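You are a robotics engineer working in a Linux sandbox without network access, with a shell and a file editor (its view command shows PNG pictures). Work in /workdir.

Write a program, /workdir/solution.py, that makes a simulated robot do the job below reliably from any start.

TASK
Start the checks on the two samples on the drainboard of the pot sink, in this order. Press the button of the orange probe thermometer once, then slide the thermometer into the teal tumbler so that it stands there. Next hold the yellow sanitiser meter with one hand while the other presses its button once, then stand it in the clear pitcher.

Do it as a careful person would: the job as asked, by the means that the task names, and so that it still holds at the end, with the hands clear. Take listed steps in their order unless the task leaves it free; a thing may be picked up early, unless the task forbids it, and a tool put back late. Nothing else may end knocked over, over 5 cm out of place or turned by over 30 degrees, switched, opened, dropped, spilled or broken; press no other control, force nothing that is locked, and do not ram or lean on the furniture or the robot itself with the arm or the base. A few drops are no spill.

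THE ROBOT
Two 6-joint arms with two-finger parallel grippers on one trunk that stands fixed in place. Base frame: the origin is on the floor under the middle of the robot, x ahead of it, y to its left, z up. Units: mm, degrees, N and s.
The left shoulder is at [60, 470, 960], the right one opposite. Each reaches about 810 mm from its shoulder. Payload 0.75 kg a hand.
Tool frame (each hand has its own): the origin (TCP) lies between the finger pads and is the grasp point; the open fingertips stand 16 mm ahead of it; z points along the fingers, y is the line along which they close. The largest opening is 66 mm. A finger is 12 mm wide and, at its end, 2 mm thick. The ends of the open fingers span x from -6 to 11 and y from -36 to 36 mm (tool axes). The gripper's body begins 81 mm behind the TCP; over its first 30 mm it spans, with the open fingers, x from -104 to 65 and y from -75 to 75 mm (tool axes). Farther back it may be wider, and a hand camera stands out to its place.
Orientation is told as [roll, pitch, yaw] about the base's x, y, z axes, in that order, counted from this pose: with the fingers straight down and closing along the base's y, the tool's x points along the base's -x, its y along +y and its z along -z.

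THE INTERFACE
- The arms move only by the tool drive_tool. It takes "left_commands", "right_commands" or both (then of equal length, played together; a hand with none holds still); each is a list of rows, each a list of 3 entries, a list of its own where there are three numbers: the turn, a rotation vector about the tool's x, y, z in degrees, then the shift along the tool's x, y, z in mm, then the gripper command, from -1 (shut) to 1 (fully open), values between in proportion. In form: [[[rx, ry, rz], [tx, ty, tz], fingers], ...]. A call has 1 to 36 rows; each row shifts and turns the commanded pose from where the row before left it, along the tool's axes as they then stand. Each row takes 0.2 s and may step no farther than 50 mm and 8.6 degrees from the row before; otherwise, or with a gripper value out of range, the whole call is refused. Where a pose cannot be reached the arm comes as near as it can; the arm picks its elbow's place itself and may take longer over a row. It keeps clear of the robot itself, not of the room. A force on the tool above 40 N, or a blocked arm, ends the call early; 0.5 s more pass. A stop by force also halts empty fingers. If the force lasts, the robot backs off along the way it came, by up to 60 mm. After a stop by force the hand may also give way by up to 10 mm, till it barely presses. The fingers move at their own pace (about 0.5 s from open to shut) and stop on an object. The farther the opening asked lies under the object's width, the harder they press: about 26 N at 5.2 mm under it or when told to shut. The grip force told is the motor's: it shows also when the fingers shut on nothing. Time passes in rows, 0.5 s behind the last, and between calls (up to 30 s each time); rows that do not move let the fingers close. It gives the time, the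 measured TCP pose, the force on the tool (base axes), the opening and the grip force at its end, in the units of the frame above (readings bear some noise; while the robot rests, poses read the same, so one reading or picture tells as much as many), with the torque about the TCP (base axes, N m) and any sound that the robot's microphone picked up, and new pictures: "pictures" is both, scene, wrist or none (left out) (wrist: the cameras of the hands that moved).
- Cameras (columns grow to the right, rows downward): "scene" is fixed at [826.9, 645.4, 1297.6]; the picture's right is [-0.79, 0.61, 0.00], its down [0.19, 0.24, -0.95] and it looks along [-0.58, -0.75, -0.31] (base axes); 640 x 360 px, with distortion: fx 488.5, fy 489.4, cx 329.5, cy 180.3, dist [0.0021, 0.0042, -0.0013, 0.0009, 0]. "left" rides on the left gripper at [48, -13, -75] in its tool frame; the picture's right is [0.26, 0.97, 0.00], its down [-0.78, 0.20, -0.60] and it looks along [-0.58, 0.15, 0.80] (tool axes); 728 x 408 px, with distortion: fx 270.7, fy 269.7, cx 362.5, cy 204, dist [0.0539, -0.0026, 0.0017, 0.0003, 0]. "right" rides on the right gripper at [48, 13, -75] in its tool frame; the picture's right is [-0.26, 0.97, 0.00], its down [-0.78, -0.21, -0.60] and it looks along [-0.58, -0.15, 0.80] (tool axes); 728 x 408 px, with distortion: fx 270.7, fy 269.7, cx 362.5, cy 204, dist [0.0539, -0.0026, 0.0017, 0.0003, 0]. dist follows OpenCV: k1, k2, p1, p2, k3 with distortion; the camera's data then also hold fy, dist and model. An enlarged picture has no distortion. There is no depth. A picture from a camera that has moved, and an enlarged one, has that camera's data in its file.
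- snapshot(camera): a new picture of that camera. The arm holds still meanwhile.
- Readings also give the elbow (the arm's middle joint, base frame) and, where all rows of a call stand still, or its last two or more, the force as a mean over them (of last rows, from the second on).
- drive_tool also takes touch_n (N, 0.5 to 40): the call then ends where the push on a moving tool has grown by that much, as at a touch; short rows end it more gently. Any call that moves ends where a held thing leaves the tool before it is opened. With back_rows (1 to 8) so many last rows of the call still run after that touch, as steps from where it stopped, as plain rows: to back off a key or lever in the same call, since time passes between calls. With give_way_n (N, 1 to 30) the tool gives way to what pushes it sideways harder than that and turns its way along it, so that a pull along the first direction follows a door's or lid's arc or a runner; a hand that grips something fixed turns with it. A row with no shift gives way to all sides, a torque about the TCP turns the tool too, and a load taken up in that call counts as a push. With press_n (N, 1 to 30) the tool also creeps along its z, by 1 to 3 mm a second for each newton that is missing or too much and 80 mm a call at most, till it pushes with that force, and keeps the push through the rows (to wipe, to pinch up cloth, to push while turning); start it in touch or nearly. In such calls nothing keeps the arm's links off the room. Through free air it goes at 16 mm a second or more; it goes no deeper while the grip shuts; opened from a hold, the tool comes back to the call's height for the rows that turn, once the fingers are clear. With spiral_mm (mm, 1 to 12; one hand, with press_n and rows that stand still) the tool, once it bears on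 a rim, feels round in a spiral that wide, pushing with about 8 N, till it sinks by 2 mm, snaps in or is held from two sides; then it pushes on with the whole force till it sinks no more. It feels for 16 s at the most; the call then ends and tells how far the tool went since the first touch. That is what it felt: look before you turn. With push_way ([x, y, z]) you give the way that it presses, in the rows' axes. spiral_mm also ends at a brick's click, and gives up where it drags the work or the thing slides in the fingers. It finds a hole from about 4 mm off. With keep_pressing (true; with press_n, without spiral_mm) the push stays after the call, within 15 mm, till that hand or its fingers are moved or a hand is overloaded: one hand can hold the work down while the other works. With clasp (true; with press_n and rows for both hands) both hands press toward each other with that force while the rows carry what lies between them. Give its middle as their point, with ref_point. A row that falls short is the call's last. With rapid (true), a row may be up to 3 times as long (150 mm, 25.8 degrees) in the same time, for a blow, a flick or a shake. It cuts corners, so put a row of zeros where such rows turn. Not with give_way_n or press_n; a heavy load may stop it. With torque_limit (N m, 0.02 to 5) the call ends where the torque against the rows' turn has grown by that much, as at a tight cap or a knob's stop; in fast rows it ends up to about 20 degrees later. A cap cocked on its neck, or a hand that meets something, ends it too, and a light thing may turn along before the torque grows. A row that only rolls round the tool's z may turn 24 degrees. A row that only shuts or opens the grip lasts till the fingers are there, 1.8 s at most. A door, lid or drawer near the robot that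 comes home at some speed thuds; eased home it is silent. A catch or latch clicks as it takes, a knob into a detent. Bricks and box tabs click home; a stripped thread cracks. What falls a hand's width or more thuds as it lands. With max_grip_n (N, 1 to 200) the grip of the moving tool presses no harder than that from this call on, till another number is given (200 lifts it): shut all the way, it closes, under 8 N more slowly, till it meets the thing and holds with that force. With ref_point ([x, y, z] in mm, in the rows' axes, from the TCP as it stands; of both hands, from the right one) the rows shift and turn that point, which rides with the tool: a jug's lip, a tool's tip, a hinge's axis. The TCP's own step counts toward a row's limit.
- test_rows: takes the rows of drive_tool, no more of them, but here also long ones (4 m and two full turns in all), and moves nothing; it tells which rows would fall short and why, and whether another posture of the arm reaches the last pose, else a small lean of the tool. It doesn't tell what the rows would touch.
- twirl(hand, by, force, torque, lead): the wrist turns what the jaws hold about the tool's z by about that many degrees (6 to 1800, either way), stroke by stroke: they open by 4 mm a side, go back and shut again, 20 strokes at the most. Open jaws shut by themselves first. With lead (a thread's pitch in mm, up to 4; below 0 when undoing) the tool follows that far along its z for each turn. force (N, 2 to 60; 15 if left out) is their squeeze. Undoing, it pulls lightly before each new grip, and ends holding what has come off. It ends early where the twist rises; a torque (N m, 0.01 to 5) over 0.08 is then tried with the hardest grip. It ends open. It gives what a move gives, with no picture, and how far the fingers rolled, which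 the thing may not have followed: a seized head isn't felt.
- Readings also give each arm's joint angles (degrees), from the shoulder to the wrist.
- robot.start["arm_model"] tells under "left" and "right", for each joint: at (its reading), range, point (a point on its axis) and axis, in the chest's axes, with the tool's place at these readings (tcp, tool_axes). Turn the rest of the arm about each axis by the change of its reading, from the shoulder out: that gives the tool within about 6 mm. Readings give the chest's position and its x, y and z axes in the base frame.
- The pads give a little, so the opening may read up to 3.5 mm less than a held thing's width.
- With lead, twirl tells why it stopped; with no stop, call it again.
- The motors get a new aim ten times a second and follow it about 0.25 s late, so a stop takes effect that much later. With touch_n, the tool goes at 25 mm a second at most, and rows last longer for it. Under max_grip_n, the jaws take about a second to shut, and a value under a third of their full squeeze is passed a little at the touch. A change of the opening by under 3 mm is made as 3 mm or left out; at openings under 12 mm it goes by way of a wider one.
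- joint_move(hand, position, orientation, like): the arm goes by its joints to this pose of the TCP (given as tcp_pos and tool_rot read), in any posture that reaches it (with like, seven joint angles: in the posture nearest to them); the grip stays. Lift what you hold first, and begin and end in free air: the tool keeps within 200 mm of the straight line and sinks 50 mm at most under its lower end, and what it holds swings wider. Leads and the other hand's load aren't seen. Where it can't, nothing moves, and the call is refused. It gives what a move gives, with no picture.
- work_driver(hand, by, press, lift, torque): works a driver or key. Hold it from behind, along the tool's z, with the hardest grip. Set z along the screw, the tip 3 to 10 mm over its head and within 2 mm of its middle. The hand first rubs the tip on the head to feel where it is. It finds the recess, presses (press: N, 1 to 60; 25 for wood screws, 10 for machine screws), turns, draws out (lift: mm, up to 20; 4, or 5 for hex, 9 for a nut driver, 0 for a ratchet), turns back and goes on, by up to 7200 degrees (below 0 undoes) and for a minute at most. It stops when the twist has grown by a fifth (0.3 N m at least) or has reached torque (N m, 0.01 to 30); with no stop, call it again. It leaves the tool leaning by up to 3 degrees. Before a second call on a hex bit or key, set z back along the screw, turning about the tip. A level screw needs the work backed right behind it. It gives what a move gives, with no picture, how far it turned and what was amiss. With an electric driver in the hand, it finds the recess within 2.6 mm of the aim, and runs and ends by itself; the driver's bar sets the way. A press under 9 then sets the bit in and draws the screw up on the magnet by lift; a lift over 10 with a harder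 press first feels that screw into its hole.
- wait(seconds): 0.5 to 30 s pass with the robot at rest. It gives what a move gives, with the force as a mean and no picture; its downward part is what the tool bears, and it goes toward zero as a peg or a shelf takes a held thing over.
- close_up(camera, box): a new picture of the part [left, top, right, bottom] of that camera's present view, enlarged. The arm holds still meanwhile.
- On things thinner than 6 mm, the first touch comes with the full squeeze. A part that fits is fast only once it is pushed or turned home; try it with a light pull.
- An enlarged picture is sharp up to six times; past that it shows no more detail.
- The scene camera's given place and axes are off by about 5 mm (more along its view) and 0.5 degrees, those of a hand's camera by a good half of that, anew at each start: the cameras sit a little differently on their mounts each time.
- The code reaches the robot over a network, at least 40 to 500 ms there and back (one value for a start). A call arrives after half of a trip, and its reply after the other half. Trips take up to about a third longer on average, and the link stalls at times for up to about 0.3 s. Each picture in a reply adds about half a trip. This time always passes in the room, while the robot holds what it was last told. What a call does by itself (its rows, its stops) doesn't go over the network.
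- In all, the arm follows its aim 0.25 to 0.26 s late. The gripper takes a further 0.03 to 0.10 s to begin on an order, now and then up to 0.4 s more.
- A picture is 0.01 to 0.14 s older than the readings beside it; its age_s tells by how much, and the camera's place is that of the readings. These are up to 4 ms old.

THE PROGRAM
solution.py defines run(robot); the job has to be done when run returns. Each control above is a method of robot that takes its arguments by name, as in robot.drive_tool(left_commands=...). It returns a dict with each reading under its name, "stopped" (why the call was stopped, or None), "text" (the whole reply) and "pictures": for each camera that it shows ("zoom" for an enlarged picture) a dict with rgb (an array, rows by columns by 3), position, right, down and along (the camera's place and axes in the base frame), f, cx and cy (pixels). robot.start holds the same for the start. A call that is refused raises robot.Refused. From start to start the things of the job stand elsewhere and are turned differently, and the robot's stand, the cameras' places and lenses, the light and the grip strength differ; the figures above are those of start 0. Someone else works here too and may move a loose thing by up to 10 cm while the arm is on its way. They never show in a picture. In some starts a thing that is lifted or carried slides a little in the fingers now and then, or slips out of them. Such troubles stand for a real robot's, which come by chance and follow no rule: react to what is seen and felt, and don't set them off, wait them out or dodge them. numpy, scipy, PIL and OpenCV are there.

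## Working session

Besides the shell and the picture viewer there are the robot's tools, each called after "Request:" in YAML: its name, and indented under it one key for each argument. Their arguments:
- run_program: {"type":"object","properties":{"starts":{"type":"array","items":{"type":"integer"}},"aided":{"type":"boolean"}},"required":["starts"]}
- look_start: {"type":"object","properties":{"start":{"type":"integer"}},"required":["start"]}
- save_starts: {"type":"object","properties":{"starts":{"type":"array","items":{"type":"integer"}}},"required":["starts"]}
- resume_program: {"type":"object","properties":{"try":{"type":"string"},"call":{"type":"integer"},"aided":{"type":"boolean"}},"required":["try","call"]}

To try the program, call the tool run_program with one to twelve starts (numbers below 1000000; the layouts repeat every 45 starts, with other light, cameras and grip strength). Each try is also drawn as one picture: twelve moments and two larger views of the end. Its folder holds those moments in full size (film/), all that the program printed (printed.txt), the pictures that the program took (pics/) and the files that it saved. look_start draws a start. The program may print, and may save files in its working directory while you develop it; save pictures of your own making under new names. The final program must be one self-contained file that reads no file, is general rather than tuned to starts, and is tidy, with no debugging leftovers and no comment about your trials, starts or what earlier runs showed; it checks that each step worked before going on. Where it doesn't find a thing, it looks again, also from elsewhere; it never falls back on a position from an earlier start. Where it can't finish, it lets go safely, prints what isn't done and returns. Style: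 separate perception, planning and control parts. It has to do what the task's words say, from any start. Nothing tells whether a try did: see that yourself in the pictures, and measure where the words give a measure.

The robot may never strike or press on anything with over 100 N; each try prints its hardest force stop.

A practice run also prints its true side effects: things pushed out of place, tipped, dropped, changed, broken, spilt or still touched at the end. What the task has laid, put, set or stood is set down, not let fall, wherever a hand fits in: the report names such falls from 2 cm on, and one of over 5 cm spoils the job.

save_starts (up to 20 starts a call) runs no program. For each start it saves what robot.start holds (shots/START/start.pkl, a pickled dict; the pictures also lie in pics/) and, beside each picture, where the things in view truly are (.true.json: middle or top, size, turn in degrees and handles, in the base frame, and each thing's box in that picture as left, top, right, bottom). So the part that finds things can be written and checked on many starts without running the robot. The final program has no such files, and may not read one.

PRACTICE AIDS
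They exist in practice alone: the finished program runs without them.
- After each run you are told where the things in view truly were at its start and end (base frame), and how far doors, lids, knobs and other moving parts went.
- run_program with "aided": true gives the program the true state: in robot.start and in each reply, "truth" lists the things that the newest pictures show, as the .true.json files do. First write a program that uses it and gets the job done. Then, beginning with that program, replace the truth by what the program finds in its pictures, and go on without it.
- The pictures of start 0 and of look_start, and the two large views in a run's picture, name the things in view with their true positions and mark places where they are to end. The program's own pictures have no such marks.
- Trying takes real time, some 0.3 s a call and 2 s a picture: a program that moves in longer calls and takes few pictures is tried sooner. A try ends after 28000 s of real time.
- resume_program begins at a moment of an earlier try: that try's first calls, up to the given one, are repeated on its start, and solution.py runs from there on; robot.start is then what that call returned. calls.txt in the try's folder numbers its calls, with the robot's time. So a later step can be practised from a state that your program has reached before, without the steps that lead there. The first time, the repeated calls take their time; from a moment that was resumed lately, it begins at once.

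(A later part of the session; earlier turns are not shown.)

```bash
cd /workdir/dev; cat src/a_model.py src/b_see.py
```

```text
"""Start the checks on the two samples on the drainboard.

The thermometer's button is pressed and the thermometer is stood in the tumbler. Then one hand
holds the meter up while the other presses its button, and the meter is stood in the pitcher.

Parts: models, perception, planning, control, job. Units are mm and degrees. A pose is a 4 x 4
matrix in the base frame; most geometric functions also take stacks of poses.
"""
from collections import Counter
from copy import deepcopy
from dataclasses import dataclass
from functools import cached_property, partial
from itertools import product

import cv2
import numpy as np
from scipy.sparse.csgraph import dijkstra
from scipy.spatial.distance import cdist
from scipy.spatial.transform import Rotation

# ======================================================================================
# Models: geometry, the robot and the things
# ======================================================================================

X, Y, Z = 0, 1, 2
UP = np.array([0.0, 0.0, 1.0])


def pose(axes=None, origin=(0, 0, 0)):
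    axes, origin = np.eye(3) if axes is None else np.asarray(axes), np.asarray(origin, float)
    T = np.zeros(np.broadcast_shapes(axes.shape[:-2], origin.shape[:-1]) + (4, 4))
    T[..., :3, :3], T[..., :3, 3], T[..., 3, 3] = axes, origin, 1
    return T


def shift(x=0, y=0, z=0):
    return pose(origin=np.stack(np.broadcast_arrays(x, y, z), -1))


def turn(axis, degrees):
    angle = np.radians(degrees)
    i, j = (axis + 1) % 3, (axis + 2) % 3
    T = np.tile(np.eye(4), np.shape(angle) + (1, 1))
    T[..., i, i] = T[..., j, j] = np.cos(angle)
    T[..., j, i], T[..., i, j] = np.sin(angle), -np.sin(angle)
    return T


def inverse(T):
    axes = np.swapaxes(T[..., :3, :3], -1, -2)
    return pose(axes, -(axes @ T[..., :3, 3:])[..., 0])


def carry(T, points):
    """Points given in the frame T, in the frame that T is given in."""
    return np.asarray(points, float) @ np.swapaxes(T[..., :3, :3], -1, -2) + T[..., None, :3, 3]


def place(T, point=(0, 0, 0)):
    return carry(T, [point])[..., 0, :]


def nudge(T, step):
    """T shifted by step[:3] and turned by the rotation vector step[3:], in its own axes."""
    return T @ pose(Rotation.from_rotvec(step[3:], degrees=True).as_matrix(), step[:3])


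def offset(A, B):
    """The step that nudges A into B."""
    T = inverse(A) @ B
    return np.r_[T[:3, 3], Rotation.from_matrix(T[:3, :3]).as_rotvec(degrees=True)]


def heading(T):
    """The direction of a frame's x axis seen from above."""
    return np.degrees(np.arctan2(T[..., Y, X], T[..., X, X]))


def roll_toward(direction, step=90):
    """The turn about x, in whole steps, that brings the z axis nearest to a direction."""
    return step * np.round(np.degrees(np.arctan2(-direction[Y], direction[Z])) / step)


def length(vectors):
    return np.linalg.norm(vectors, axis=-1)


def between(value, limits):
    return limits[0] < value < limits[1]


def grid(*axes):
    """Every combination of the given values, as one flat array for each axis."""
    return [a.ravel().astype(float) for a in np.meshgrid(*axes, indexing="ij")]


def ring(radius, z, x=0.0, count=24):
    angle = np.linspace(0, 2 * np.pi, count, endpoint=False)
    return np.c_[x + radius * np.cos(angle), radius * np.sin(angle), np.full(count, z)]


def resample(line, count):
    knots = np.linspace(0, len(line) - 1, count)
    return np.stack([np.interp(knots, range(len(line)), column) for column in np.transpose(line)], -1)


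def jacobian(function, size, step=0.02):
    return np.stack([(function(e) - function(-e)) / (2 * step) for e in np.eye(size) * step], -1)


# --- The robot ---

SIDE = {"left": 1, "right": -1}
OTHER = {"left": "right", "right": "left"}
UPPER_ARM, FOREARM, HAND_LENGTH = (60.0, 0.0, 300.0), 300.0, 200.0
MAX_OPENING = 66.0
FINGERTIP = (3.7, 0.0, 16.0)


def shoulder(hand):
    return np.array([60.0, 470.0 * SIDE[hand], 960.0])


def arm_frames(hand, q):
    """The frames of the elbow and the tool at the joint angles q."""
    q, side = np.asarray(q, float), SIDE[hand]
    elbow = (shift(*shoulder(hand)) @ turn(Z, -side * q[..., 0]) @ turn(Y, q[..., 1])
             @ shift(*UPPER_ARM) @ turn(Y, q[..., 2]))
    tool = (elbow @ shift(z=FOREARM) @ turn(Z, -side * q[..., 3]) @ turn(Y, q[..., 4])
            @ turn(Z, -side * q[..., 5]) @ shift(z=HAND_LENGTH))
    return elbow, tool


def tool_pose(hand, q):
    return arm_frames(hand, q)[1]


def joint_angles(hand, tool):
    """The joint angles for a tool pose, with elbow up and wrist bent down; NaN out of reach."""
    wrist = place(tool, (0, 0, -HAND_LENGTH)) - shoulder(hand)
    upper, crook = length(UPPER_ARM), np.arctan2(UPPER_ARM[X], UPPER_ARM[Z])
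    cosine = (length(wrist) ** 2 - upper ** 2 - FOREARM ** 2) / (2 * upper * FOREARM)
    bend = np.arccos(np.where(abs(cosine) <= 1, cosine, np.nan))
    swing = np.arctan2(wrist[..., Y], wrist[..., X])
    lean = (np.arctan2(length(wrist[..., :2]), wrist[..., Z])
            - np.arctan2(FOREARM * np.sin(bend), upper + FOREARM * np.cos(bend)))
    M = turn(Y, -np.degrees(lean + bend)) @ turn(Z, -np.degrees(swing)) @ tool
    side = SIDE[hand]
    return np.degrees(np.stack([
        -side * swing, lean - crook, bend + crook,
        -side * np.arctan2(M[..., 1, 2], M[..., 0, 2]), np.arccos(np.clip(M[..., 2, 2], -1, 1)),
        -side * np.arctan2(M[..., 2, 1], -M[..., 2, 0])], -1))


def camera_mount(hand):
    """A hand's camera in its tool frame, as built: axes right, down, along."""
    side = SIDE[hand]
    axes = np.array([[0.256 * side, 0.967, 0.0], [-0.776, 0.206 * side, -0.596],
                     [-0.577, 0.153 * side, 0.803]]).T
    return pose(Rotation.from_matrix(axes).as_matrix(), (48.3, -13.0 * side, -75.0))


def finger_balls(opening):
    """Balls (x, y, z, radius) that cover the fingers."""
    finger = [(3.5, 1, 12, 4), (3, 2, 4, 7), (1, 5, -8, 11), (0, 10, -24, 16), (-14, 12, -40, 14),
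              (16, 12, -36, 14), (0, 12, -60, 21)]
    return np.array([(x, s * (opening / 2 + y), z, r) for s in (-1, 1) for x, y, z, r in finger])


def body_balls(hand):
    """Balls that cover the gripper's rail, its two camera housings and the wrist."""
    side = SIDE[hand]
    rail = [(x, y, -92, 20) for x in (-13, 13) for y in (-59, -30, 0, 30, 59)]
    housing = [(x, y, z, 23) for x, z in ((-94, -104), (-68, -117)) for y in (-10, 10)]
    camera = [(55, -13 * side, -86, 14), (37, -13 * side, -92, 12)]
    wrist = [(-42, 0, -120, 18), (0, 0, -125, 35), (0, 0, -162, 34), (0, 0, -200, 36)]
    return np.array(rail + housing + camera + wrist, float)


def arm_balls(hand, q, opening):
    """Centres and radii of balls that cover the whole arm: fingers, gripper, links."""
    elbow, tool = arm_frames(hand, q)
    gripper = np.r_[finger_balls(opening), body_balls(hand)]
    forearm = carry(elbow, [(0, 0, z) for z in range(0, 261, 43)])
    base = shoulder(hand)
    upper = base + (place(elbow) - base)[..., None, :] * np.linspace(0.1, 0.85, 5)[:, None]
    centres = np.concatenate([carry(tool, gripper[:, :3]), forearm, upper], -2)
    return centres, np.r_[gripper[:, 3], [36] * 7, [48] * 5]


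FINGER_BALL_COUNT = len(finger_balls(0))


def finger_hulls(opening):
    """Sets of points whose convex hulls just contain the fingers."""
    blade = [(16.5, -2.5, 10, 1.5), (-21, -18, 16, 17)]
    root = [(-20, -18, 16, 17), (-29, -24, 28, 22), (-72, -28, 24, 26)]
    return [np.array([(x, s * (opening / 2 + y), z) for z, low, high, outer in sections
                      for x in (low, high) for y in (-0.5, outer)])
            for s in (-1, 1) for sections in (blade, root)]


def finger_outlines(hand):
    """The outlines of the open fingertips as the hand's camera sees them, in the tool frame."""
    near = [(11.9, -49.1, -8), (9.0, -33.3, 16), (-1.4, -33.2, 16), (-14.4, -36.9, -16)]
    far = [(-14.5, 36.5, -20), (-1.5, 32.8, 16), (8.7, 32.8, 16), (13.3, 44.8, -8)]
    return (np.array([near, far]) * (1, SIDE[hand], 1))[:, ::SIDE[hand]]


# --- The things ---

# The board's frame lies in its front left corner, under the middle of its rolled rims; x runs to
# the back and y to the left. The sink begins at its right edge, and a clear tub stands at its back.
BOARD_Z, BOARD_WIDTH = 893.0, 605.0
RIM_HEIGHT, RIM_RADIUS = 32.0, 19.0
TUB_HEIGHT, TUB_RADIUS = 108.0, 115.0

# An instrument's frame lies in the middle of its body: x runs from the probe to the button's
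# end, z out of the face with the button and the display.
BODY = np.array([60.0, 19.0, 11.0])
KEY_TOP = (35.0, 0.0, 23.0)
DISPLAY_X = -25.0

# A vessel's frame lies in the middle of its foot, z up; the pitcher's handle is on its x.
VESSEL_FLOOR = 4.0
HANDLE = np.array([(65, 0, 152), (90, 0, 153), (103, 0, 146), (112, 0, 132), (116, 0, 112),
                   (115, 0, 90), (110, 0, 67), (100, 0, 49), (86, 0, 35), (64, 0, 28)], float)
HANDLE_RADIUS = 7.5
SPOUT = (-70.0, 0.0, 165.0)


@dataclass(frozen=True)
class Shape:
    """A convex part. colour is 1 where it has the thing's colour, -1 where it is a patch
    without that colour, and 0 where it only hides other outlines."""
    points: np.ndarray
    colour: int
    samples: int


@dataclass(frozen=True)
class Instrument:
    name: str
    colour: str
    tip_x: float
    probe_radius: float

    @cached_property
    def shapes(self):
        a, b = np.radians(grid(range(0, 91, 18), range(0, 91, 18)))
        corner = BODY - (8, 8, 8.3) + 8 * np.c_[np.cos(a) * np.cos(b), np.sin(a) * np.cos(b), np.sin(b)]
        body = np.concatenate([corner * signs for signs in product((-1, 1), repeat=3)])
        x, top = KEY_TOP[X], KEY_TOP[Z]
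        bezel = np.r_[ring(10.4, 11, x), ring(10.4, 15.2, x)]
        key = np.r_[ring(7.7, 12, x), ring(7.7, top - 1.8, x), ring(6.2, top - 0.3, x)]
        display = np.c_[tuple(grid((DISPLAY_X - 10.3, DISPLAY_X + 10.3), (-17, 17), (10.5, 12.4)))]
        radius = self.probe_radius + 1
        probe = np.r_[ring(radius, -BODY[X] + 1), ring(radius, self.tip_x)][:, ::-1]
        return [Shape(body, 1, 120), Shape(bezel, -1, 30), Shape(key, -1, 24),
                Shape(display, -1, 40), Shape(probe, 0, 0)]

    @cached_property
    def balls(self):
        body = [(x, y, 0, 13) for x in (-49, -25, 0, 25, 49) for y in (-8, 8)]
        radius = self.probe_radius + 1
        probe = [(x, 0, 0, radius) for x in np.linspace(self.tip_x + radius, -70, 7)]
        return np.array(body + probe + [(KEY_TOP[X], 0, 15, 9)], float)

    @cached_property
    def footprint(self):
        return np.array([(self.tip_x, 0, 0)] + [BODY * (x, y, 0) for x in (-1, 1) for y in (-1, 1)])

    def lying(self, roll):
        """Its pose when it lies on a level top, turned about its x by roll."""
        face = turn(X, roll)
        return shift(z=-np.min([carry(face, s.points)[..., Z].min(-1) for s in self.shapes], 0)) @ face

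    def standing(self, facing, tip_out, tip_height, lean):
        """Its pose with the probe down. The tip lies tip_out toward facing, and it leans back."""
        return turn(Z, facing) @ shift(tip_out, 0, tip_height) @ turn(Y, -90 - lean) @ shift(-self.tip_x)


@dataclass(frozen=True)
class Vessel:
    """coloured gives the coloured part's (radius, z) at both ends. rest tells how far off the
    middle an instrument is let go: at its tip, and the other way at the rim."""
    name: str
    colour: str
    radius: float
    height: float
    coloured: tuple
    rest: tuple

    @cached_property
    def shapes(self):
        return [Shape(np.concatenate([ring(r, z, count=36) for r, z in self.coloured]), 1, 100)]

    @cached_property
    def footprint(self):
        return ring(self.coloured[0][0], 0, count=8)


THERMOMETER = Instrument("thermometer", "orange", tip_x=-175.0, probe_radius=2.0)
METER = Instrument("meter", "yellow", tip_x=-183.0, probe_radius=6.5)
TUMBLER = Vessel("tumbler", "teal", 38.0, 125.0, coloured=((28.5, 1), (38, 125)), rest=(14, 12))
PITCHER = Vessel("pitcher", "pink", 64.0, 167.0, coloured=((51, 4), (54, 54)), rest=(24, 38))
THINGS = (TUMBLER, THERMOMETER, METER, PITCHER)


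# ======================================================================================
# Perception
# ======================================================================================

SEARCH_AREA = np.array([(180.0, -620.0), (820.0, 520.0)])
HANDLE_YAWS = np.arange(0.0, 360, 5)
FIT_SPREAD = np.array([30, 30, 30, 15, 15, 15.0])
COLOUR_LEVEL = {"orange": 35.0, "yellow": 35.0, "teal": 10.0, "pink": 2.2}


class View:
    """A picture with its lens, its camera's pose and a mask of what the robot hides."""

    def __init__(self, picture, camera_pose):
        self.rgb, self.pose = picture["rgb"], camera_pose
        self.focal = np.array([picture["f"], picture.get("fy", picture["f"])])
        self.centre = np.array([picture["cx"], picture["cy"]])
        self.distortion = np.array(picture.get("dist", np.zeros(5)), float)
        self.size = np.array(self.rgb.shape[1::-1])
        self.hidden = np.zeros(self.rgb.shape[:2], np.uint8)
        self._colours = {}

    def depth(self, points):
        return (points - place(self.pose)) @ self.pose[:3, Z]

    def scale(self, point):
        """Pixels per mm at a point."""
        return self.focal[0] / max(self.depth(point), 20.0)

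    def pixels(self, points):
        local = (points - place(self.pose)) @ self.pose[:3, :3]
        plain = local[..., :2] / np.maximum(local[..., Z:], 5.0)
        x, y = np.moveaxis(plain.clip(-1.6, 1.6), -1, 0)
        k1, k2, p1, p2, _ = self.distortion
        r2 = x * x + y * y
        radial = k1 * r2 + k2 * r2 * r2
        bent = np.stack([x * radial + 2 * p1 * x * y + p2 * (r2 + 2 * x * x),
                         y * radial + 2 * p2 * x * y + p1 * (r2 + 2 * y * y)], -1)
        return (plain + bent) * self.focal + self.centre

    def rays(self, pixels):
        plain = (np.asarray(pixels, float).reshape(-1, 1, 2) - self.centre) / self.focal
        plain = cv2.undistortPoints(plain, np.eye(3), self.distortion).reshape(-1, 2)
        return np.c_[plain, np.ones(len(plain))] @ self.pose[:3, :3].T

    def on_level(self, pixels, z):
        """Where the rays through the pixels meet the height z (far off if they never do)."""
        rays, origin = self.rays(pixels), place(self.pose)
        return origin + rays * ((z - origin[Z]) / np.minimum(rays[:, Z], -1e-3))[:, None]

    def sample(self, image, pixels):
        flat = np.asarray(pixels, np.float32).reshape(-1, 2)
        padded = np.resize(flat, (len(flat) // 1000 + 1, 1000, 2))
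        values = cv2.remap(image, padded, None, cv2.INTER_LINEAR, borderMode=cv2.BORDER_REPLICATE)
        return values.ravel()[:len(flat)].reshape(np.shape(pixels)[:-1])

    def shows(self, pixels):
        framed = ((pixels > 2) & (pixels < self.size - 3)).all(-1)
        return framed & (self.sample(self.hidden, pixels) == 0)

    def paint(self, mask, points, value=1):
        corners = np.clip(self.pixels(points), -30000, 30000).astype(np.float32)
< truncated lines 372-478 >
..."right")
        share = (1 - (ends[side] - along) / (length(sides[side]) + 1e-6))[:, None]
        pixels = hull[side] + share * sides[side]
        keep = np.ones(len(pixels), bool)
        for other, other_hull in enumerate(hulls):
            if other != index:
                inside = np.array([cv2.pointPolygonTest(other_hull, (float(u), float(v)), True)
                                   for u, v in pixels])
                keep &= inside > 2.5 if other == 0 else inside < -1.5
        corners = shape.points[order]
        points.append((corners[side] * (1 - share) + np.roll(corners, -1, 0)[side] * share)[keep])
        normal = sides[side][:, ::-1] * (1, -1) * shape.colour
        normals.append((normal / (length(normal)[:, None] + 1e-6))[keep])
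    return np.concatenate(points), np.concatenate(normals)


def find_edges(view, image, pixels, normals, reach):
    """The place and size of the steepest fall of the image along each normal, within reach."""
    steps = np.arange(-np.ceil(reach) - 1.5, np.ceil(reach) + 1.6, 0.5)
    values = view.sample(image, pixels[:, None] + steps[:, None] * normals[:, None])
    fall, steps = values[:, :-6] - values[:, 6:], steps[3:-3]
    best = np.clip((fall * (1 - 0.3 * (steps / steps[-1]) ** 2)).argmax(1), 1, len(steps) - 2)
    before, peak, after = (fall[np.arange(len(fall)), best + k] for k in (-1, 0, 1))
    fraction = np.clip((before - after) / np.minimum(before - 2 * peak + after, -1e-6), -2, 2) / 4
    return pixels + (steps[best] + fraction)[:, None] * normals, peak


def robust_step(misses, slopes, tolerance, prior_miss, prior_spread):
    """One reweighted least-squares step, and the information matrix that goes with it."""
    weights = 1 / (1 + (misses / tolerance) ** 2) / (3 * max(tolerance, 0.5)) ** 2
    information = slopes.T * weights @ slopes + np.diag(1 / prior_spread ** 2)
    pull = slopes.T @ (weights * misses) + prior_miss / prior_spread ** 2
    return -np.linalg.solve(information, pull), information


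def overlap(view, thing, T):
    """How well the model's coloured area and the picture's agree, from 0 to 1."""
    member = view.colour(thing.colour)[1] > 0
    model = np.zeros_like(view.hidden)
    view.paint(model, carry(T, thing.shapes[0].points))
    margin = 2 * int(5 * view.scale(place(T))) + 3
    near = cv2.dilate(model, np.ones((margin, margin), np.uint8)) > 0
    if place(inverse(T), place(view.pose))[Z] > BODY[Z]:
        for shape in thing.shapes:
            if shape.colour < 0:
                view.paint(model, carry(T, shape.points), 0)
    known = near & (member | (view.hidden == 0))
    return (known & member & (model > 0)).sum() / max((known & (member | (model > 0))).sum(), 1)


def fit_pose(view, thing, start, spread):
    """Refine a pose, known to within spread, on the picture's colour edges."""
    strength, member = view.colour(thing.colour)
    T, scale = start, view.scale(place(start))
    blur = 2.0 if thing is PITCHER else 1.0
    for reach in (10, 7, 4, 3, 2, 2):
        points, normals = outline(view, thing, T)
        pixels = view.pixels(carry(T, points))
        shown = view.shows(pixels) & view.shows(pixels + 2 * normals)
        if shown.sum() < 25:
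            return None
        points, normals, pixels = points[shown], normals[shown], pixels[shown]
        edges, fall = find_edges(view, strength, pixels, normals, max(3, blur * reach * scale))
        good = fall > max(0.25 * np.percentile(fall, 80), 0.2 * COLOUR_LEVEL[thing.colour])
        good &= view.shows(edges + 2 * normals)
        if good.sum() < 20:
            return None
        tolerance = blur * max(0.5, reach * scale / 5)

        def misses(step):
            return ((view.pixels(carry(nudge(T, step), points[good])) - edges[good]) * normals[good]).sum(1)

        for _ in range(2):
            step, information = robust_step(misses(np.zeros(6)), jacobian(misses, 6), tolerance,
                                            offset(start, T), spread)
            T = nudge(T, step)
    support = (abs(misses(np.zeros(6))) < 2.5 * tolerance).sum() / len(points)
    return Sighting(T, np.linalg.inv(information) + model_doubt(view, thing, T),
                    support * overlap(view, thing, T))


def model_doubt(view, thing, T):
    """The part of a fit's covariance that comes from the model and not from the pixels."""
    sight = place(inverse(T), place(view.pose))
    range_share, across, angle = {PITCHER: (0.06, 2.5, 8.0), TUMBLER: (0.02, 1.0, 2.5)}.get(
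        thing, (0.008, 0.5, 1.2))
    pixel = 1 / view.scale(place(T))
    covariance = np.diag(np.repeat([np.hypot(across, pixel / 2), np.hypot(angle, pixel)], 3) ** 2)
    covariance[:3, :3] += np.outer(sight, sight) * (range_share ** 2 + (0.012 * pixel) ** 2)
    return covariance


def fit_camera_shift(view, hand):
    """How far a hand's camera sits off its given mount, from the outline of the open fingers.
    The view's pose is that mount in the tool frame."""
    lines = finger_outlines(hand)
    share = np.linspace(0.12, 0.88, 8)[:, None, None, None]
    points = (lines[:, :-1] + share * np.diff(lines, axis=1)).reshape(-1, 3)
    ahead = (lines[:, :-1] + (share + 0.02) * np.diff(lines, axis=1)).reshape(-1, 3)
    normals = (view.pixels(ahead) - view.pixels(points))[:, ::-1] * (1, -1)
    normals /= length(normals)[:, None]
    moved = np.zeros(3)
    for reach in (24, 16, 10, 6, 3, 3):
        edges, fall = find_edges(view, -view.lightness, view.pixels(points - moved), normals, reach)
        good = fall > 0.25

        def misses(step):
            return ((view.pixels(points[good] - moved - step) - edges[good]) * normals[good]).sum(1)

        for _ in range(3):
            moved = moved + robust_step(misses(np.zeros(3)), jacobian(misses, 3), reach / 5,
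                                        moved, np.full(3, 20.0))[0]
    return moved, (abs(misses(np.zeros(3))) < 1).sum() / len(points)


# --- Searching ---

def coloured_at(view, thing, poses, points):
    """For each pose, the share of the model points that show the thing's colour; a hidden
    point counts half."""
    pixels = view.pixels(carry(poses, points))
    framed = ((pixels > 0) & (pixels < view.size - 1)).all(-1)
    member = view.sample(view.colour(thing.colour)[1], pixels) * framed
    return np.where((member == 0) & ~view.shows(pixels), 0.5, member).mean(-1)


def likeness(view, thing, poses, pixels):
    """A quick score for each pose: does the model explain these coloured pixels, and no more?"""
    if isinstance(thing, Vessel):
        (low_radius, low), (high_radius, high) = thing.coloured
        levels = np.linspace(low, high, 5)
        radii = np.linspace(low_radius, high_radius, 5)
        spots = np.array([view.on_level(pixels, BOARD_Z + z)[:, :2] for z in levels])
        apart = length(spots - place(poses)[:, None, None, :2])
        explained = (apart < radii[:, None] + 3).any(1).mean(-1)
        points = np.concatenate([ring(0.8 * r, z, count=8) for r, z in zip(radii, levels)])
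        return explained + coloured_at(view, thing, poses, points)
    back = inverse(poses)
    origin = place(back, place(view.pose))[:, None]
    rays = view.rays(pixels) @ np.swapaxes(back[:, :3, :3], 1, 2) + 1e-9
    ends = np.stack([(-BODY - origin) / rays, (BODY - origin) / rays])
    explained = (ends.min(0).max(-1) < ends.max(0).min(-1)).mean(-1)
    plain = [(x, y, 9) for x in (-52, -42, -8, 4, 16, 53) for y in (-11, 0, 11)]
    patches = [(DISPLAY_X + x, y, 12) for x in (-5, 5) for y in (-9, 9)] + [KEY_TOP, (35, 0, 17)] * 2
    patched = np.where(origin[:, 0, Z] > BODY[Z] + 5, 1 - coloured_at(view, thing, poses, patches), 0.4)
    return explained + coloured_at(view, thing, poses, plain) + 0.5 * patched


def coloured_pixels(view, thing, around, radius):
    """A sample of the clearly coloured pixels whose rays pass near a point."""
    strength, member = view.colour(thing.colour)
    pixels = np.argwhere(member)[:, ::-1]
    if len(pixels) < 20:
        return None
    pixels = pixels[::len(pixels) // 3000 + 1]
    rays = view.rays(pixels)
    pixels = pixels[length(np.cross(rays / length(rays)[:, None], around - place(view.pose))) < radius]
    if len(pixels) < 20:
        return None
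    values = strength[pixels[:, 1], pixels[:, 0]]
    pixels = pixels[values > 0.45 * np.percentile(values, 90)]
    return pixels[np.linspace(0, len(pixels) - 1, 90).astype(int)]


def best_fit(view, thing, poses, spread, tries=3):
    """Fit from the most promising of the given poses and return the best sighting, if any."""
    pixels = coloured_pixels(view, thing, place(poses).mean(0), 100)
    if pixels is None:
        return None
    scores, sightings = likeness(view, thing, poses, pixels), []
    probes = np.array([(-60, 0, 0), (60, 0, 0), (0, 0, 25)]) * isinstance(thing, Instrument)
    for _ in range(tries):
        start = poses[scores.argmax()]
        sightings.append(fit_pose(view, thing, start, spread))
        if sightings[-1] and sightings[-1].quality > 0.8:
            break
        scores[length(carry(poses, probes) - carry(start, probes)).max(-1) < 20] = -1
    return clearest(sightings, 0.3 if thing is PITCHER else 0.45)


def resting_poses(thing, point, rolls):
    """Poses in which a thing may rest on the board near a point."""
    if isinstance(thing, Vessel):
        x, y = grid(range(-48, 49, 6), range(-48, 49, 6))
        return shift(point[X] + x, point[Y] + y, BOARD_Z)
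    yaw, x, y = grid(range(0, 360, 10), range(-48, 49, 8), range(-16, 17, 8))
    frames = shift(point[X], point[Y], BOARD_Z) @ turn(Z, yaw) @ shift(x, y)
    return np.concatenate([frames @ thing.lying(roll) for roll in rolls])


def find_in_vessel(view, thing, vessel, T):
    """Search for an instrument that stands in the vessel at T."""
    facing, lean, roll = grid(range(0, 360, 15), range(8, 41, 8), range(0, 360, 45))
    poses = T @ thing.standing(facing, vessel.coloured[0][0] - 8, VESSEL_FLOOR, lean) @ turn(X, roll)
    return best_fit(view, thing, poses, FIT_SPREAD)


def find_on_board(view, thing, rolls=(0,)):
    """Search the whole picture for a thing that rests on the board, rolled by one of rolls."""
    count, _, stats, centres = cv2.connectedComponentsWithStats(view.colour(thing.colour)[1])
    height = np.mean([z for _, z in thing.coloured]) if isinstance(thing, Vessel) else 16
    spread = np.array([30, 30, 20, 5, 5, 20 if isinstance(thing, Instrument) else 1], float)
    seeds, best = [], None
    for blob in 1 + np.argsort(-stats[1:, cv2.CC_STAT_AREA])[:12]:
        point = view.on_level(centres[blob], BOARD_Z + height)[0]
        area = stats[blob, cv2.CC_STAT_AREA] / view.scale(point) ** 2
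        in_area = ((point[:2] > SEARCH_AREA[0]) & (point[:2] < SEARCH_AREA[1])).all()
        if not in_area or not 400 < area < 30000 or any(length(point - s) < 45 for s in seeds):
            continue
        seeds.append(point)
        found = best_fit(view, thing, resting_poses(thing, point, rolls), spread)
        best = clearest([best, found])
        if len(seeds) == 4 or (best and best.quality > 0.75):
            break
    return best


# --- Colourless things: the probes, the pitcher's handle, the tub and the board's rims ---

def tube_edge(view, lines, radius, evidence):
    """For each line of points, the mean evidence for the left outline of a tube along it.
    There is none where the tube is hidden or seen end-on."""
    sight, along = lines - place(view.pose), np.gradient(lines, axis=-2)
    left = np.cross(along, sight) / (length(along) * length(sight))[..., None]
    weights = length(left)
    left /= weights[..., None] + 1e-9
    pixels = view.pixels(lines + radius * left)
    steps = view.pixels(lines + (radius + 2.5) * left) - pixels
    steps *= np.maximum(1.5 / (length(steps) + 1e-6), 1)[..., None]
    return (evidence(pixels, steps) * weights * view.shows(pixels) * (view.depth(lines) > 50)).mean(-1)


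def tube(view, lines, radius, evidence):
    """The evidence for both outlines of a tube along each line, or near it."""
    slips = np.c_[tuple(grid((-3, 0, 3), (-3, 0, 3), (0,)))] @ view.pose[:3, :3].T
    both_ways = np.array([lines, lines[..., ::-1, :]])
    return np.max([tube_edge(view, both_ways + slip, radius, evidence).mean(0) for slip in slips], 0)


def right_way_round(view, thing, sighting):
    """From behind, only the probe tells an instrument's ends apart. Turn the sighting to suit
    it; give None if the picture does not show it."""
    poses = sighting.pose @ turn(Z, (0, 180))
    lines = carry(poses, resample([(-BODY[X] - 8, 0, 0), (thing.tip_x + 25, 0, 0)], 30))
    scores = tube(view, lines, thing.probe_radius, view.lined)
    axes = np.kron(np.eye(2), turn(Z, 180 * scores.argmax())[:3, :3])
    turned = Sighting(poses[scores.argmax()], axes @ sighting.covariance @ axes, sighting.quality)
    return turned if np.ptp(scores) > 0.25 else None


def handle_scores(view, T):
    """The evidence for each way that the handle of the pitcher at T may point. The ribbed body
    is left out."""
    view.hide_hull(carry(T, np.r_[ring(PITCHER.radius - 7, 0), ring(PITCHER.radius + 6, PITCHER.height)]))
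    lines = carry(T @ turn(Z, HANDLE_YAWS), resample(HANDLE, 40))
    return tube(view, lines, HANDLE_RADIUS, view.clear_edge)


def find_tub(views, board, footprints):
    """The middle of the tub, from its rim, in the free part of the board's back half."""
    x, y = grid(range(460, 621, 5), np.arange(TUB_RADIUS - BOARD_WIDTH, -TUB_RADIUS, 5))
    frames = board @ shift(x, y)
    frames = frames[cdist(place(frames), footprints).min(1) > TUB_RADIUS]
    rims = carry(frames, ring(TUB_RADIUS - 2, TUB_HEIGHT - 2, count=48))
    return place(frames[np.sum([tube(view, rims, 2.5, view.clear_edge) for view in views], 0).argmax()])


def find_board(views, footprints):
    """The board's frame, from the outer sides of its rims and the sink's edge, which enclose
    the footprints of the things on it."""

    def evidence(frames, start, end, radius):
        lines = carry(frames, resample([start, end], 40))
        return np.array([tube_edge(view, lines, radius, view.darkening) for view in views])

    def fit(yaw):
        x, y, _ = carry(turn(Z, -yaw), footprints).T
        frames = turn(Z, yaw) @ shift(x.min() - np.arange(10, 200, 2), y.mean(), BOARD_Z)
        front = evidence(frames, (0, -280, RIM_HEIGHT), (0, 280, RIM_HEIGHT), RIM_RADIUS).sum(0)
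        gaps = np.arange(4, max(BOARD_WIDTH + 20 - np.ptp(y), 40), 2)
        frames = frames[front.argmax()] @ shift(y=y.max() - y.mean() + gaps)
        sides = (evidence(frames, (20, 0, RIM_HEIGHT), (540, 0, RIM_HEIGHT), RIM_RADIUS)
                 + abs(evidence(frames, (80, -BOARD_WIDTH, 0), (480, -BOARD_WIDTH, 0), 0))).sum(0)
        return front.max() + sides.max(), frames[sides.argmax()]

    rough = max(np.arange(-60.0, 61, 2), key=lambda yaw: fit(yaw)[0])
    return max((fit(rough + more) for more in np.arange(-1.5, 1.6, 0.5)), key=lambda found: found[0])[1]
```

```bash
cd /workdir/dev; sed -n 60,175p src/b_see.py
```

```text
    def paint(self, mask, points, value=1):
        corners = np.clip(self.pixels(points), -30000, 30000).astype(np.float32)
        cv2.fillConvexPoly(mask, np.round(cv2.convexHull(corners) * 8).astype(np.int32), value, shift=3)

    def hide_hull(self, points):
        if self.depth(points).max() > 10:
            self.paint(self.hidden, points)

    def hide_fingers(self, tool, opening):
        for hull in finger_hulls(opening):
            self.hide_hull(carry(tool, hull))

    def hide_balls(self, centres, radii):
        rim = ring(1, 0, count=12) @ self.pose[:3, :3].T
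        for centre, radius in zip(centres, radii):
            if self.depth(centre) > radius:
                self.hide_hull(centre + rim * radius)

    def reveal(self, colour):
        """Take what has this colour, and its edges, out of the mask."""
        self.hidden[cv2.dilate(self.colour(colour)[1], np.ones((11, 11), np.uint8)) > 0] = 0

    @cached_property
    def balanced(self):
        """The picture with its colour cast taken out; the steel around is taken as grey."""
        image = cv2.GaussianBlur(self.rgb.astype(np.float32), (0, 0), 0.8)
        some = image[::4, ::4].reshape(-1, 3)
        tint = some / (some.mean(1, keepdims=True) + 1e-3)
        greyish = (some.mean(1) > 50) & (some.max(1) < 248) & (abs(tint - 1).max(1) < 0.2)
        return image / np.median(tint[greyish], 0) if greyish.sum() > 50 else image

    @cached_property
    def lightness(self):
        return np.log(self.balanced.max(2) + 20)

    @cached_property
    def grain(self):
        """The cosine and sine of twice the angle of the lightness' slope, faded where it is unclear."""
        down, right = np.gradient(self.lightness)
        xx, xy, yy = (cv2.GaussianBlur(a, (0, 0), 1.0) for a in (right * right, right * down, down * down))
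        return (xx - yy) / (xx + yy + 1e-5), 2 * xy / (xx + yy + 1e-5)

    def darkening(self, pixels, steps, contrast=0.15):
        """How clearly the picture grows darker in these steps across the pixels, from -1 to 1."""
        fall = self.sample(self.lightness, pixels - steps) - self.sample(self.lightness, pixels + steps)
        return np.tanh(fall / contrast)

    def lined(self, pixels, steps):
        """How clearly the edges at the pixels run across these steps, from -1 to 1."""
        angles = 2 * np.arctan2(steps[..., Y], steps[..., X])
        cosines, sines = (self.sample(image, pixels) for image in self.grain)
        return cosines * np.cos(angles) + sines * np.sin(angles)

    def clear_edge(self, pixels, steps):
        """The evidence that these steps lead out of clear plastic, which is lighter than its
        background or at least has an outline."""
        return (self.lined(pixels, steps) + self.darkening(pixels, steps, 0.04)) / 2 - 0.1

    def colour(self, name):
        """How strong a colour is at each pixel, and a mask of the pixels that have it."""
        if name not in self._colours:
            image = cv2.GaussianBlur(self.balanced, (0, 0), 1.2) if name == "pink" else self.balanced
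            r, g, b = cv2.split(image)
            if name == "orange":
                strength = r - g
                member = (strength > 0.25 * r) & (abs(g - b) < 0.6 * strength)
            elif name == "yellow":
                strength = np.minimum(r, 1.15 * g) - b
                member = (strength > 0.3 * g) & (r > 0.9 * g) & (g - b > r - g)
            elif name == "teal":
                strength = np.minimum(g - r, 0.3 * g)
                member = (strength > 0.15 * g) & (b > r + 0.3 * strength) & (b < g + 0.4 * strength)
            else:
                tint = 100 * np.minimum((r + b) / 2 - g, 2.5 * (b - g)) / (g + 20)
                member = (tint < 20) & (r < 1.45 * g) & (g > 45)
                strength = np.clip(tint, 0, 5) * member
            self._colours[name] = strength, (member & (strength > COLOUR_LEVEL[name])).astype(np.uint8)
        return self._colours[name]


@dataclass
class Sighting:
    """A thing's pose as one picture shows it; the covariance is in the thing's own axes."""
    pose: np.ndarray
    covariance: np.ndarray
    quality: float


def clearest(sightings, least=0.0):
    """The best of the sightings, if any is better than least."""
    return max((s for s in sightings if s and s.quality > least), key=lambda s: s.quality, default=None)


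# --- Fitting a model's outlines to the edges in a picture ---

def outline(view, thing, T):
    """Model points on the thing's colour edges, and normals that point out of the colour."""
    images = [view.pixels(carry(T, s.points)).astype(np.float32) for s in thing.shapes]
    orders = [cv2.convexHull(image, returnPoints=False).ravel() for image in images]
    hulls = [image[order] for image, order in zip(images, orders)]
    face_shown = place(inverse(T), place(view.pose))[Z] > BODY[Z] + 5
    points, normals = [], []
    for index, (shape, order, hull) in enumerate(zip(thing.shapes, orders, hulls)):
        if shape.colour == 0 or (shape.colour < 0 and not face_shown):
            continue
        sides = np.roll(hull, -1, 0) - hull
        ends = np.cumsum(length(sides) + 1e-6)
        along = np.linspace(0, ends[-1], shape.samples, endpoint=False)
        side = np.searchsorted(ends, along, side="right")
        share = (1 - (ends[side] - along) / (length(sides[side]) + 1e-6))[:, None]
        pixels = hull[side] + share * sides[side]
        keep = np.ones(len(pixels), bool)
        for other, other_hull in enumerate(hulls):
            if other != index:
                inside = np.array([cv2.pointPolygonTest(other_hull, (float(u), float(v)), True)
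```

```bash
cd /workdir/dev; cat src/c_world.py
```

```text
# --- What is known ---

def given_pose(picture):
    axes = np.c_[picture["right"], picture["down"], picture["along"]]
    return pose(Rotation.from_matrix(axes).as_matrix(), picture["position"])


class World:
    """A Kalman filter over the scene camera's error, each arm's joint offsets, the play that is
    left at each hand, and the things' poses. A held thing's pose is kept in its hand's frame."""

    PARTS = ("scene", "left joints", "right joints", "left", "right") + THINGS
    SCENE_SPREAD = (5, 5, 8, 0.5, 0.5, 0.5)
    JOINT_SPREAD = (2, 1.5, 2, 5, 2.5, 3)
    PLAY_SPREAD = np.array([2, 2, 2, 1, 1, 1.0])
    RESTING_SPREAD = (150, 150, 0.3, 0.3, 0.3, 60)
    LAID_SPREAD = (8, 8, 0.3, 0.3, 0.3, 6)
    LOOSE_SPREAD = (10, 14, 14, 25, 7, 7)
    HELD_SPREAD = (8, 1, 6, 4, 12, 3)
    SURPRISE = 25.0

    def __init__(self, start):
        self.scene_pose = given_pose(start["pictures"]["scene"])
        self.mounts = {hand: camera_mount(hand) for hand in SIDE}
        self.readings, self.openings, self.anchors, self.holders = {}, {}, {}, {}
        self.handle_views = {}
        self.flat, self.doubted = set(), set()
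        self.board = shift(250, 450, BOARD_Z)
        self.tub = place(self.board, (540, -200, 0))
        self.state = np.zeros(6 * len(self.PARTS))
        self.covariance = np.zeros((len(self.state),) * 2)
        self.restart("scene", self.SCENE_SPREAD)
        for hand in SIDE:
            self.restart(f"{hand} joints", self.JOINT_SPREAD)
            self.restart(hand, self.PLAY_SPREAD)
        self.note(start)

    def part(self, name):
        first = 6 * self.PARTS.index(name)
        return slice(first, first + 6)

    def restart(self, name, spread, kept=0.0):
        """Forget one part of the state, all but the share kept."""
        part = self.part(name)
        self.state[part] *= kept
        self.covariance[part] *= kept
        self.covariance[:, part] *= kept
        self.covariance[part, part] += np.diag(np.square(spread)) * (1 - kept ** 2)

    def note(self, reply):
        """Take in the readings of a reply."""
        for hand in SIDE:
            reading = np.delete(np.array(reply[f"{hand}_joint angles"], float), 2)
            travel = length(reading - self.readings.get(hand, reading))
            self.restart(hand, self.PLAY_SPREAD, kept=np.exp(-travel / 120))
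            self.readings[hand], self.openings[hand] = reading, reply[f"{hand}_gripper_width"]

    def put(self, thing, T, spread=LOOSE_SPREAD, holder=None):
        self.holders[thing] = holder
        self.anchors[thing] = inverse(self.tool(holder)) @ T if holder else T
        self.flat.discard(thing)
        self.restart(thing, spread)

    def put_in_hand(self, thing, T, hand):
        self.put(thing, T, self.HELD_SPREAD, hand)

    def put_on_board(self, thing, T, spread=RESTING_SPREAD):
        """Vessels rest flat on the board, and so do instruments that have their face up."""
        if isinstance(thing, Vessel):
            T = shift(T[X, 3], T[Y, 3], BOARD_Z)
        elif T[Z, Z] > 0.8:
            T = shift(T[X, 3], T[Y, 3], BOARD_Z + BODY[Z]) @ turn(Z, heading(T))
        else:
            self.put(thing, T)
            return
        if thing is PITCHER:
            self.handle_views.clear()
        self.put(thing, T, spread)
        self.flat.add(thing)

    def drop(self, thing):
        del self.anchors[thing], self.holders[thing]

    def stands(self, thing):
        """Whether an instrument is on end, with no hand on it."""
        return not self.holders[thing] and self.pose(thing)[Z, X] > 0.7

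    def missing(self):
        return [thing for thing in THINGS if thing not in self.anchors or thing in self.doubted]

    def inset(self, points):
        """How far points lie inside the board's rims and the sink's edge."""
        x, y, _ = np.moveaxis(carry(inverse(self.board), points), -1, 0)
        return np.min([x, -y, y + BOARD_WIDTH], 0)

    def angles(self, hand):
        return self.readings[hand] + self.state[self.part(f"{hand} joints")]

    def solve(self, hand, tools):
        return joint_angles(hand, tools @ inverse(nudge(np.eye(4), self.state[self.part(hand)])))

    def tool(self, hand, step=0.0):
        state = self.state + step
        q = self.readings[hand] + state[self.part(f"{hand} joints")]
        return nudge(tool_pose(hand, q), state[self.part(hand)])

    def camera(self, name, step=0.0):
        if name in SIDE:
            return self.tool(name, step) @ self.mounts[name]
        return nudge(self.scene_pose, (self.state + step)[self.part(name)])

    def pose(self, thing, step=0.0):
        T = nudge(self.anchors[thing], (self.state + step)[self.part(thing)])
        return self.tool(self.holders[thing], step) @ T if self.holders[thing] else T

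    def load(self, hand):
        return next((thing for thing, holder in self.holders.items() if holder == hand), None)

    def grasp(self, thing):
        """The holding tool's pose in the thing's frame."""
        return inverse(self.pose(thing)) @ self.tool(self.holders[thing])

    def note_handle(self, station, scores):
        """Of the views of the pitcher's handle from one station, keep the most telling."""
        self.handle_views[station] = max(scores, self.handle_views.get(station, scores), key=np.ptp)

    def handle_yaws(self, lead):
        """The ways in which the pitcher's handle may point: those within lead of the likeliest."""
        scores = sum(self.handle_views.values(), np.zeros(len(HANDLE_YAWS)))
        return HANDLE_YAWS[scores >= scores.max() - lead]

    def handle_in_doubt(self):
        return (np.cos(np.radians(self.handle_yaws(0.35) - self.handle_yaws(0)[0])) < 0.85).any()

    def _misses(self, camera, thing, seen, step):
        """How a pose in a camera's frame differs from what the state foretells."""
        misses = offset(self.camera(camera, step) @ seen, self.pose(thing, step))
        return misses[:5] if isinstance(thing, Vessel) else misses

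    def guesses(self, camera, thing, count=800):
        """Poses at which this camera may see the thing, the likeliest first."""
        T = self.pose(thing)
        seen = inverse(self.camera(camera)) @ T
        slopes = jacobian(lambda step: self._misses(camera, thing, seen, step), len(self.state))
        spread = slopes @ self.covariance @ slopes.T + np.eye(len(slopes))
        steps = np.random.default_rng(0).multivariate_normal(np.zeros(len(slopes)), spread, count)
        steps = np.pad(steps, ((0, 0), (0, 6 - len(slopes)))) * np.linspace(0, 1.7, count)[:, None] ** 0.5
        return T @ pose(Rotation.from_rotvec(steps[:, 3:], degrees=True).as_matrix(), steps[:, :3])

    def observe(self, camera, thing, sighting, check_only=False):
        """Take in a sighting unless it conflicts with the state, and say whether it agrees."""
        seen, step = inverse(self.camera(camera)) @ sighting.pose, np.zeros(len(self.state))
        for _ in range(2):
            slopes = jacobian(lambda more: self._misses(camera, thing, seen, step + more), len(step))
            misses = self._misses(camera, thing, seen, step) - slopes @ step
            noise = sighting.covariance[:len(misses), :len(misses)]
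            weights = np.linalg.inv(slopes @ self.covariance @ slopes.T + noise)
            gain = self.covariance @ slopes.T @ weights
            step = -gain @ misses
        agrees = misses @ weights @ misses < self.SURPRISE
        if agrees and not check_only:
            keep = np.eye(len(step)) - gain @ slopes
            self.state += step
            self.covariance = keep @ self.covariance @ keep.T + gain @ noise @ gain.T
        return agrees


class Eyes:
    """Takes pictures and brings the world up to date with them."""

    def __init__(self, robot, world):
        self.robot, self.world = robot, world
        self.pictures = {}
        self.mount_support = dict.fromkeys(SIDE, 0.4)

    def look(self, camera, things=THINGS, check_only=False):
        """Take a picture; return those of the things that it shows."""
        picture = self.pictures[camera] = self.robot.snapshot(camera=camera)["pictures"][camera]
        if camera in SIDE:
            self._check_mount(camera, picture)
        view = View(picture, np.eye(4))
        return {thing for thing in things if self._find(camera, view, thing, check_only)}

    def magnify(self, thing):
        """Look at a thing whose place is roughly known in an enlarged scene picture."""
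        whole = View(self.pictures["scene"], self.world.camera("scene"))
        middle = place(self.world.pose(thing)) + UP * (thing.height / 2 if isinstance(thing, Vessel) else 0)
        half = np.minimum(np.array([16 / 9, 1]) * (125 if thing is PITCHER else 95) * whole.scale(middle),
                          whole.size / 2)
        centre = np.clip(whole.pixels(middle), half, whole.size - half)
        box = [int(edge) for edge in np.r_[centre - half, centre + half]]
        picture = self.robot.close_up(camera="scene", box=box)["pictures"]["zoom"]
        return self._find("scene", View(picture, np.eye(4)), thing, False)

    def overlook(self):
        """Look with all three cameras, and find the board round the things and the tub."""
        world = self.world
        for camera in ("left", "right", "scene"):
            self.look(camera)
        views = [self._view(camera, View(picture, np.eye(4))) for camera, picture in self.pictures.items()]
        footprints = np.concatenate([carry(world.pose(thing), thing.footprint) for thing in THINGS])
        world.board = find_board(views, footprints)
        world.tub = find_tub(views, world.board, footprints)

    def _check_mount(self, hand, picture):
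        if self.world.openings[hand] > MAX_OPENING - 0.5 and self.mount_support[hand] < 0.8:
            moved, support = fit_camera_shift(View(picture, camera_mount(hand)), hand)
            if support > self.mount_support[hand] and length(moved) < 12:
                self.mount_support[hand] = support
                self.world.mounts[hand] = shift(*moved) @ camera_mount(hand)

    def _view(self, camera, view, thing=None):
        """Place the view, and mark in it what the arms and the things in front of this one hide."""
        world = self.world
        view.pose, view.hidden[:] = world.camera(camera), 0
        far = view.depth(place(world.pose(thing))) if thing in world.anchors else np.inf
        for hand in SIDE:
            if hand == camera:
                view.hide_fingers(world.tool(hand), world.openings[hand])
            else:
                centres, radii = arm_balls(hand, world.angles(hand), world.openings[hand])
                nearer = view.depth(centres) < far + 15
                view.hide_balls(centres[nearer], radii[nearer] + 2)
        for other in world.anchors.keys() - {thing, PITCHER}:
            if view.depth(place(world.pose(other))) < far + 60 * isinstance(thing, Vessel):
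                for shape in other.shapes:
                    view.hide_hull(carry(world.pose(other), shape.points))
        return view

    def _find(self, camera, view, thing, check_only):
        """Fit the thing where it is expected. If it isn't there, find where it has gone."""
        world, sighting = self.world, None
        self._view(camera, view, thing)
        if thing in world.anchors:
            spread = FIT_SPREAD * ((1, 1, 1, 0.4, 0.4, 0.05) if isinstance(thing, Vessel) else 1)
            guesses = world.guesses(camera, thing)
            sighting = best_fit(view, thing, guesses, spread)
            if not sighting and camera in SIDE and world.holders[thing] == OTHER[camera]:
                view.reveal(thing.colour)
                sighting = best_fit(view, thing, guesses, spread)
        agrees = sighting and world.observe(camera, thing, sighting, check_only)
        found = agrees or self._find_anew(camera, view, thing, sighting)
        if found:
            world.doubted.discard(thing)
        if thing is PITCHER and thing not in world.missing():
            station = tuple(np.round(place(view.pose) / 100)) if camera in SIDE else camera
            world.note_handle(station, handle_scores(self._view(camera, view, thing), world.pose(thing)))
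        return found

    def _find_anew(self, camera, view, thing, nearby):
        """Give up a thing's old pose if the picture clearly shows it in another."""
        world, holder = self.world, self.world.holders.get(thing)
        missing = thing in world.missing()
        sure = 0.0 if missing else 0.4 if thing is PITCHER else 0.6
        if clearest([nearby], sure) and thing not in world.flat:
            world.put(thing, nearby.pose, world.HELD_SPREAD if holder else world.LOOSE_SPREAD, holder)
            return world.observe(camera, thing, nearby)
        if holder:
            return False
        sighting = clearest([nearby, find_on_board(view, thing)], sure)
        lost = missing and isinstance(thing, Instrument)
        if lost and not clearest([sighting], 0.75):
            sighting = self._find_astray(view, thing, sighting)
        if not sighting:
            return False
        trial = deepcopy(world)
        trial.put_on_board(thing, sighting.pose)
        if trial.observe(camera, thing, sighting):
            world.put_on_board(thing, sighting.pose)
        elif lost and sighting.quality > 0.6:
            world.put(thing, sighting.pose)
        else:
            return False
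        return world.observe(camera, thing, sighting)

    def _find_astray(self, view, thing, face_up):
        """Search for an instrument that has rolled over or stands in a vessel, and that suits
        the picture clearly better than the sighting with its face up."""
        world, least = self.world, max(face_up.quality + 0.1 if face_up else 0, 0.55)
        standing = [find_in_vessel(view, thing, vessel, world.pose(vessel))
                    for vessel in (TUMBLER, PITCHER) if vessel in world.anchors]
        rolled = find_on_board(view, thing, (90, 180, 270))
        best = clearest(standing + [rolled], least)
        return right_way_round(view, thing, best) if best and best is rolled else best or face_up
```

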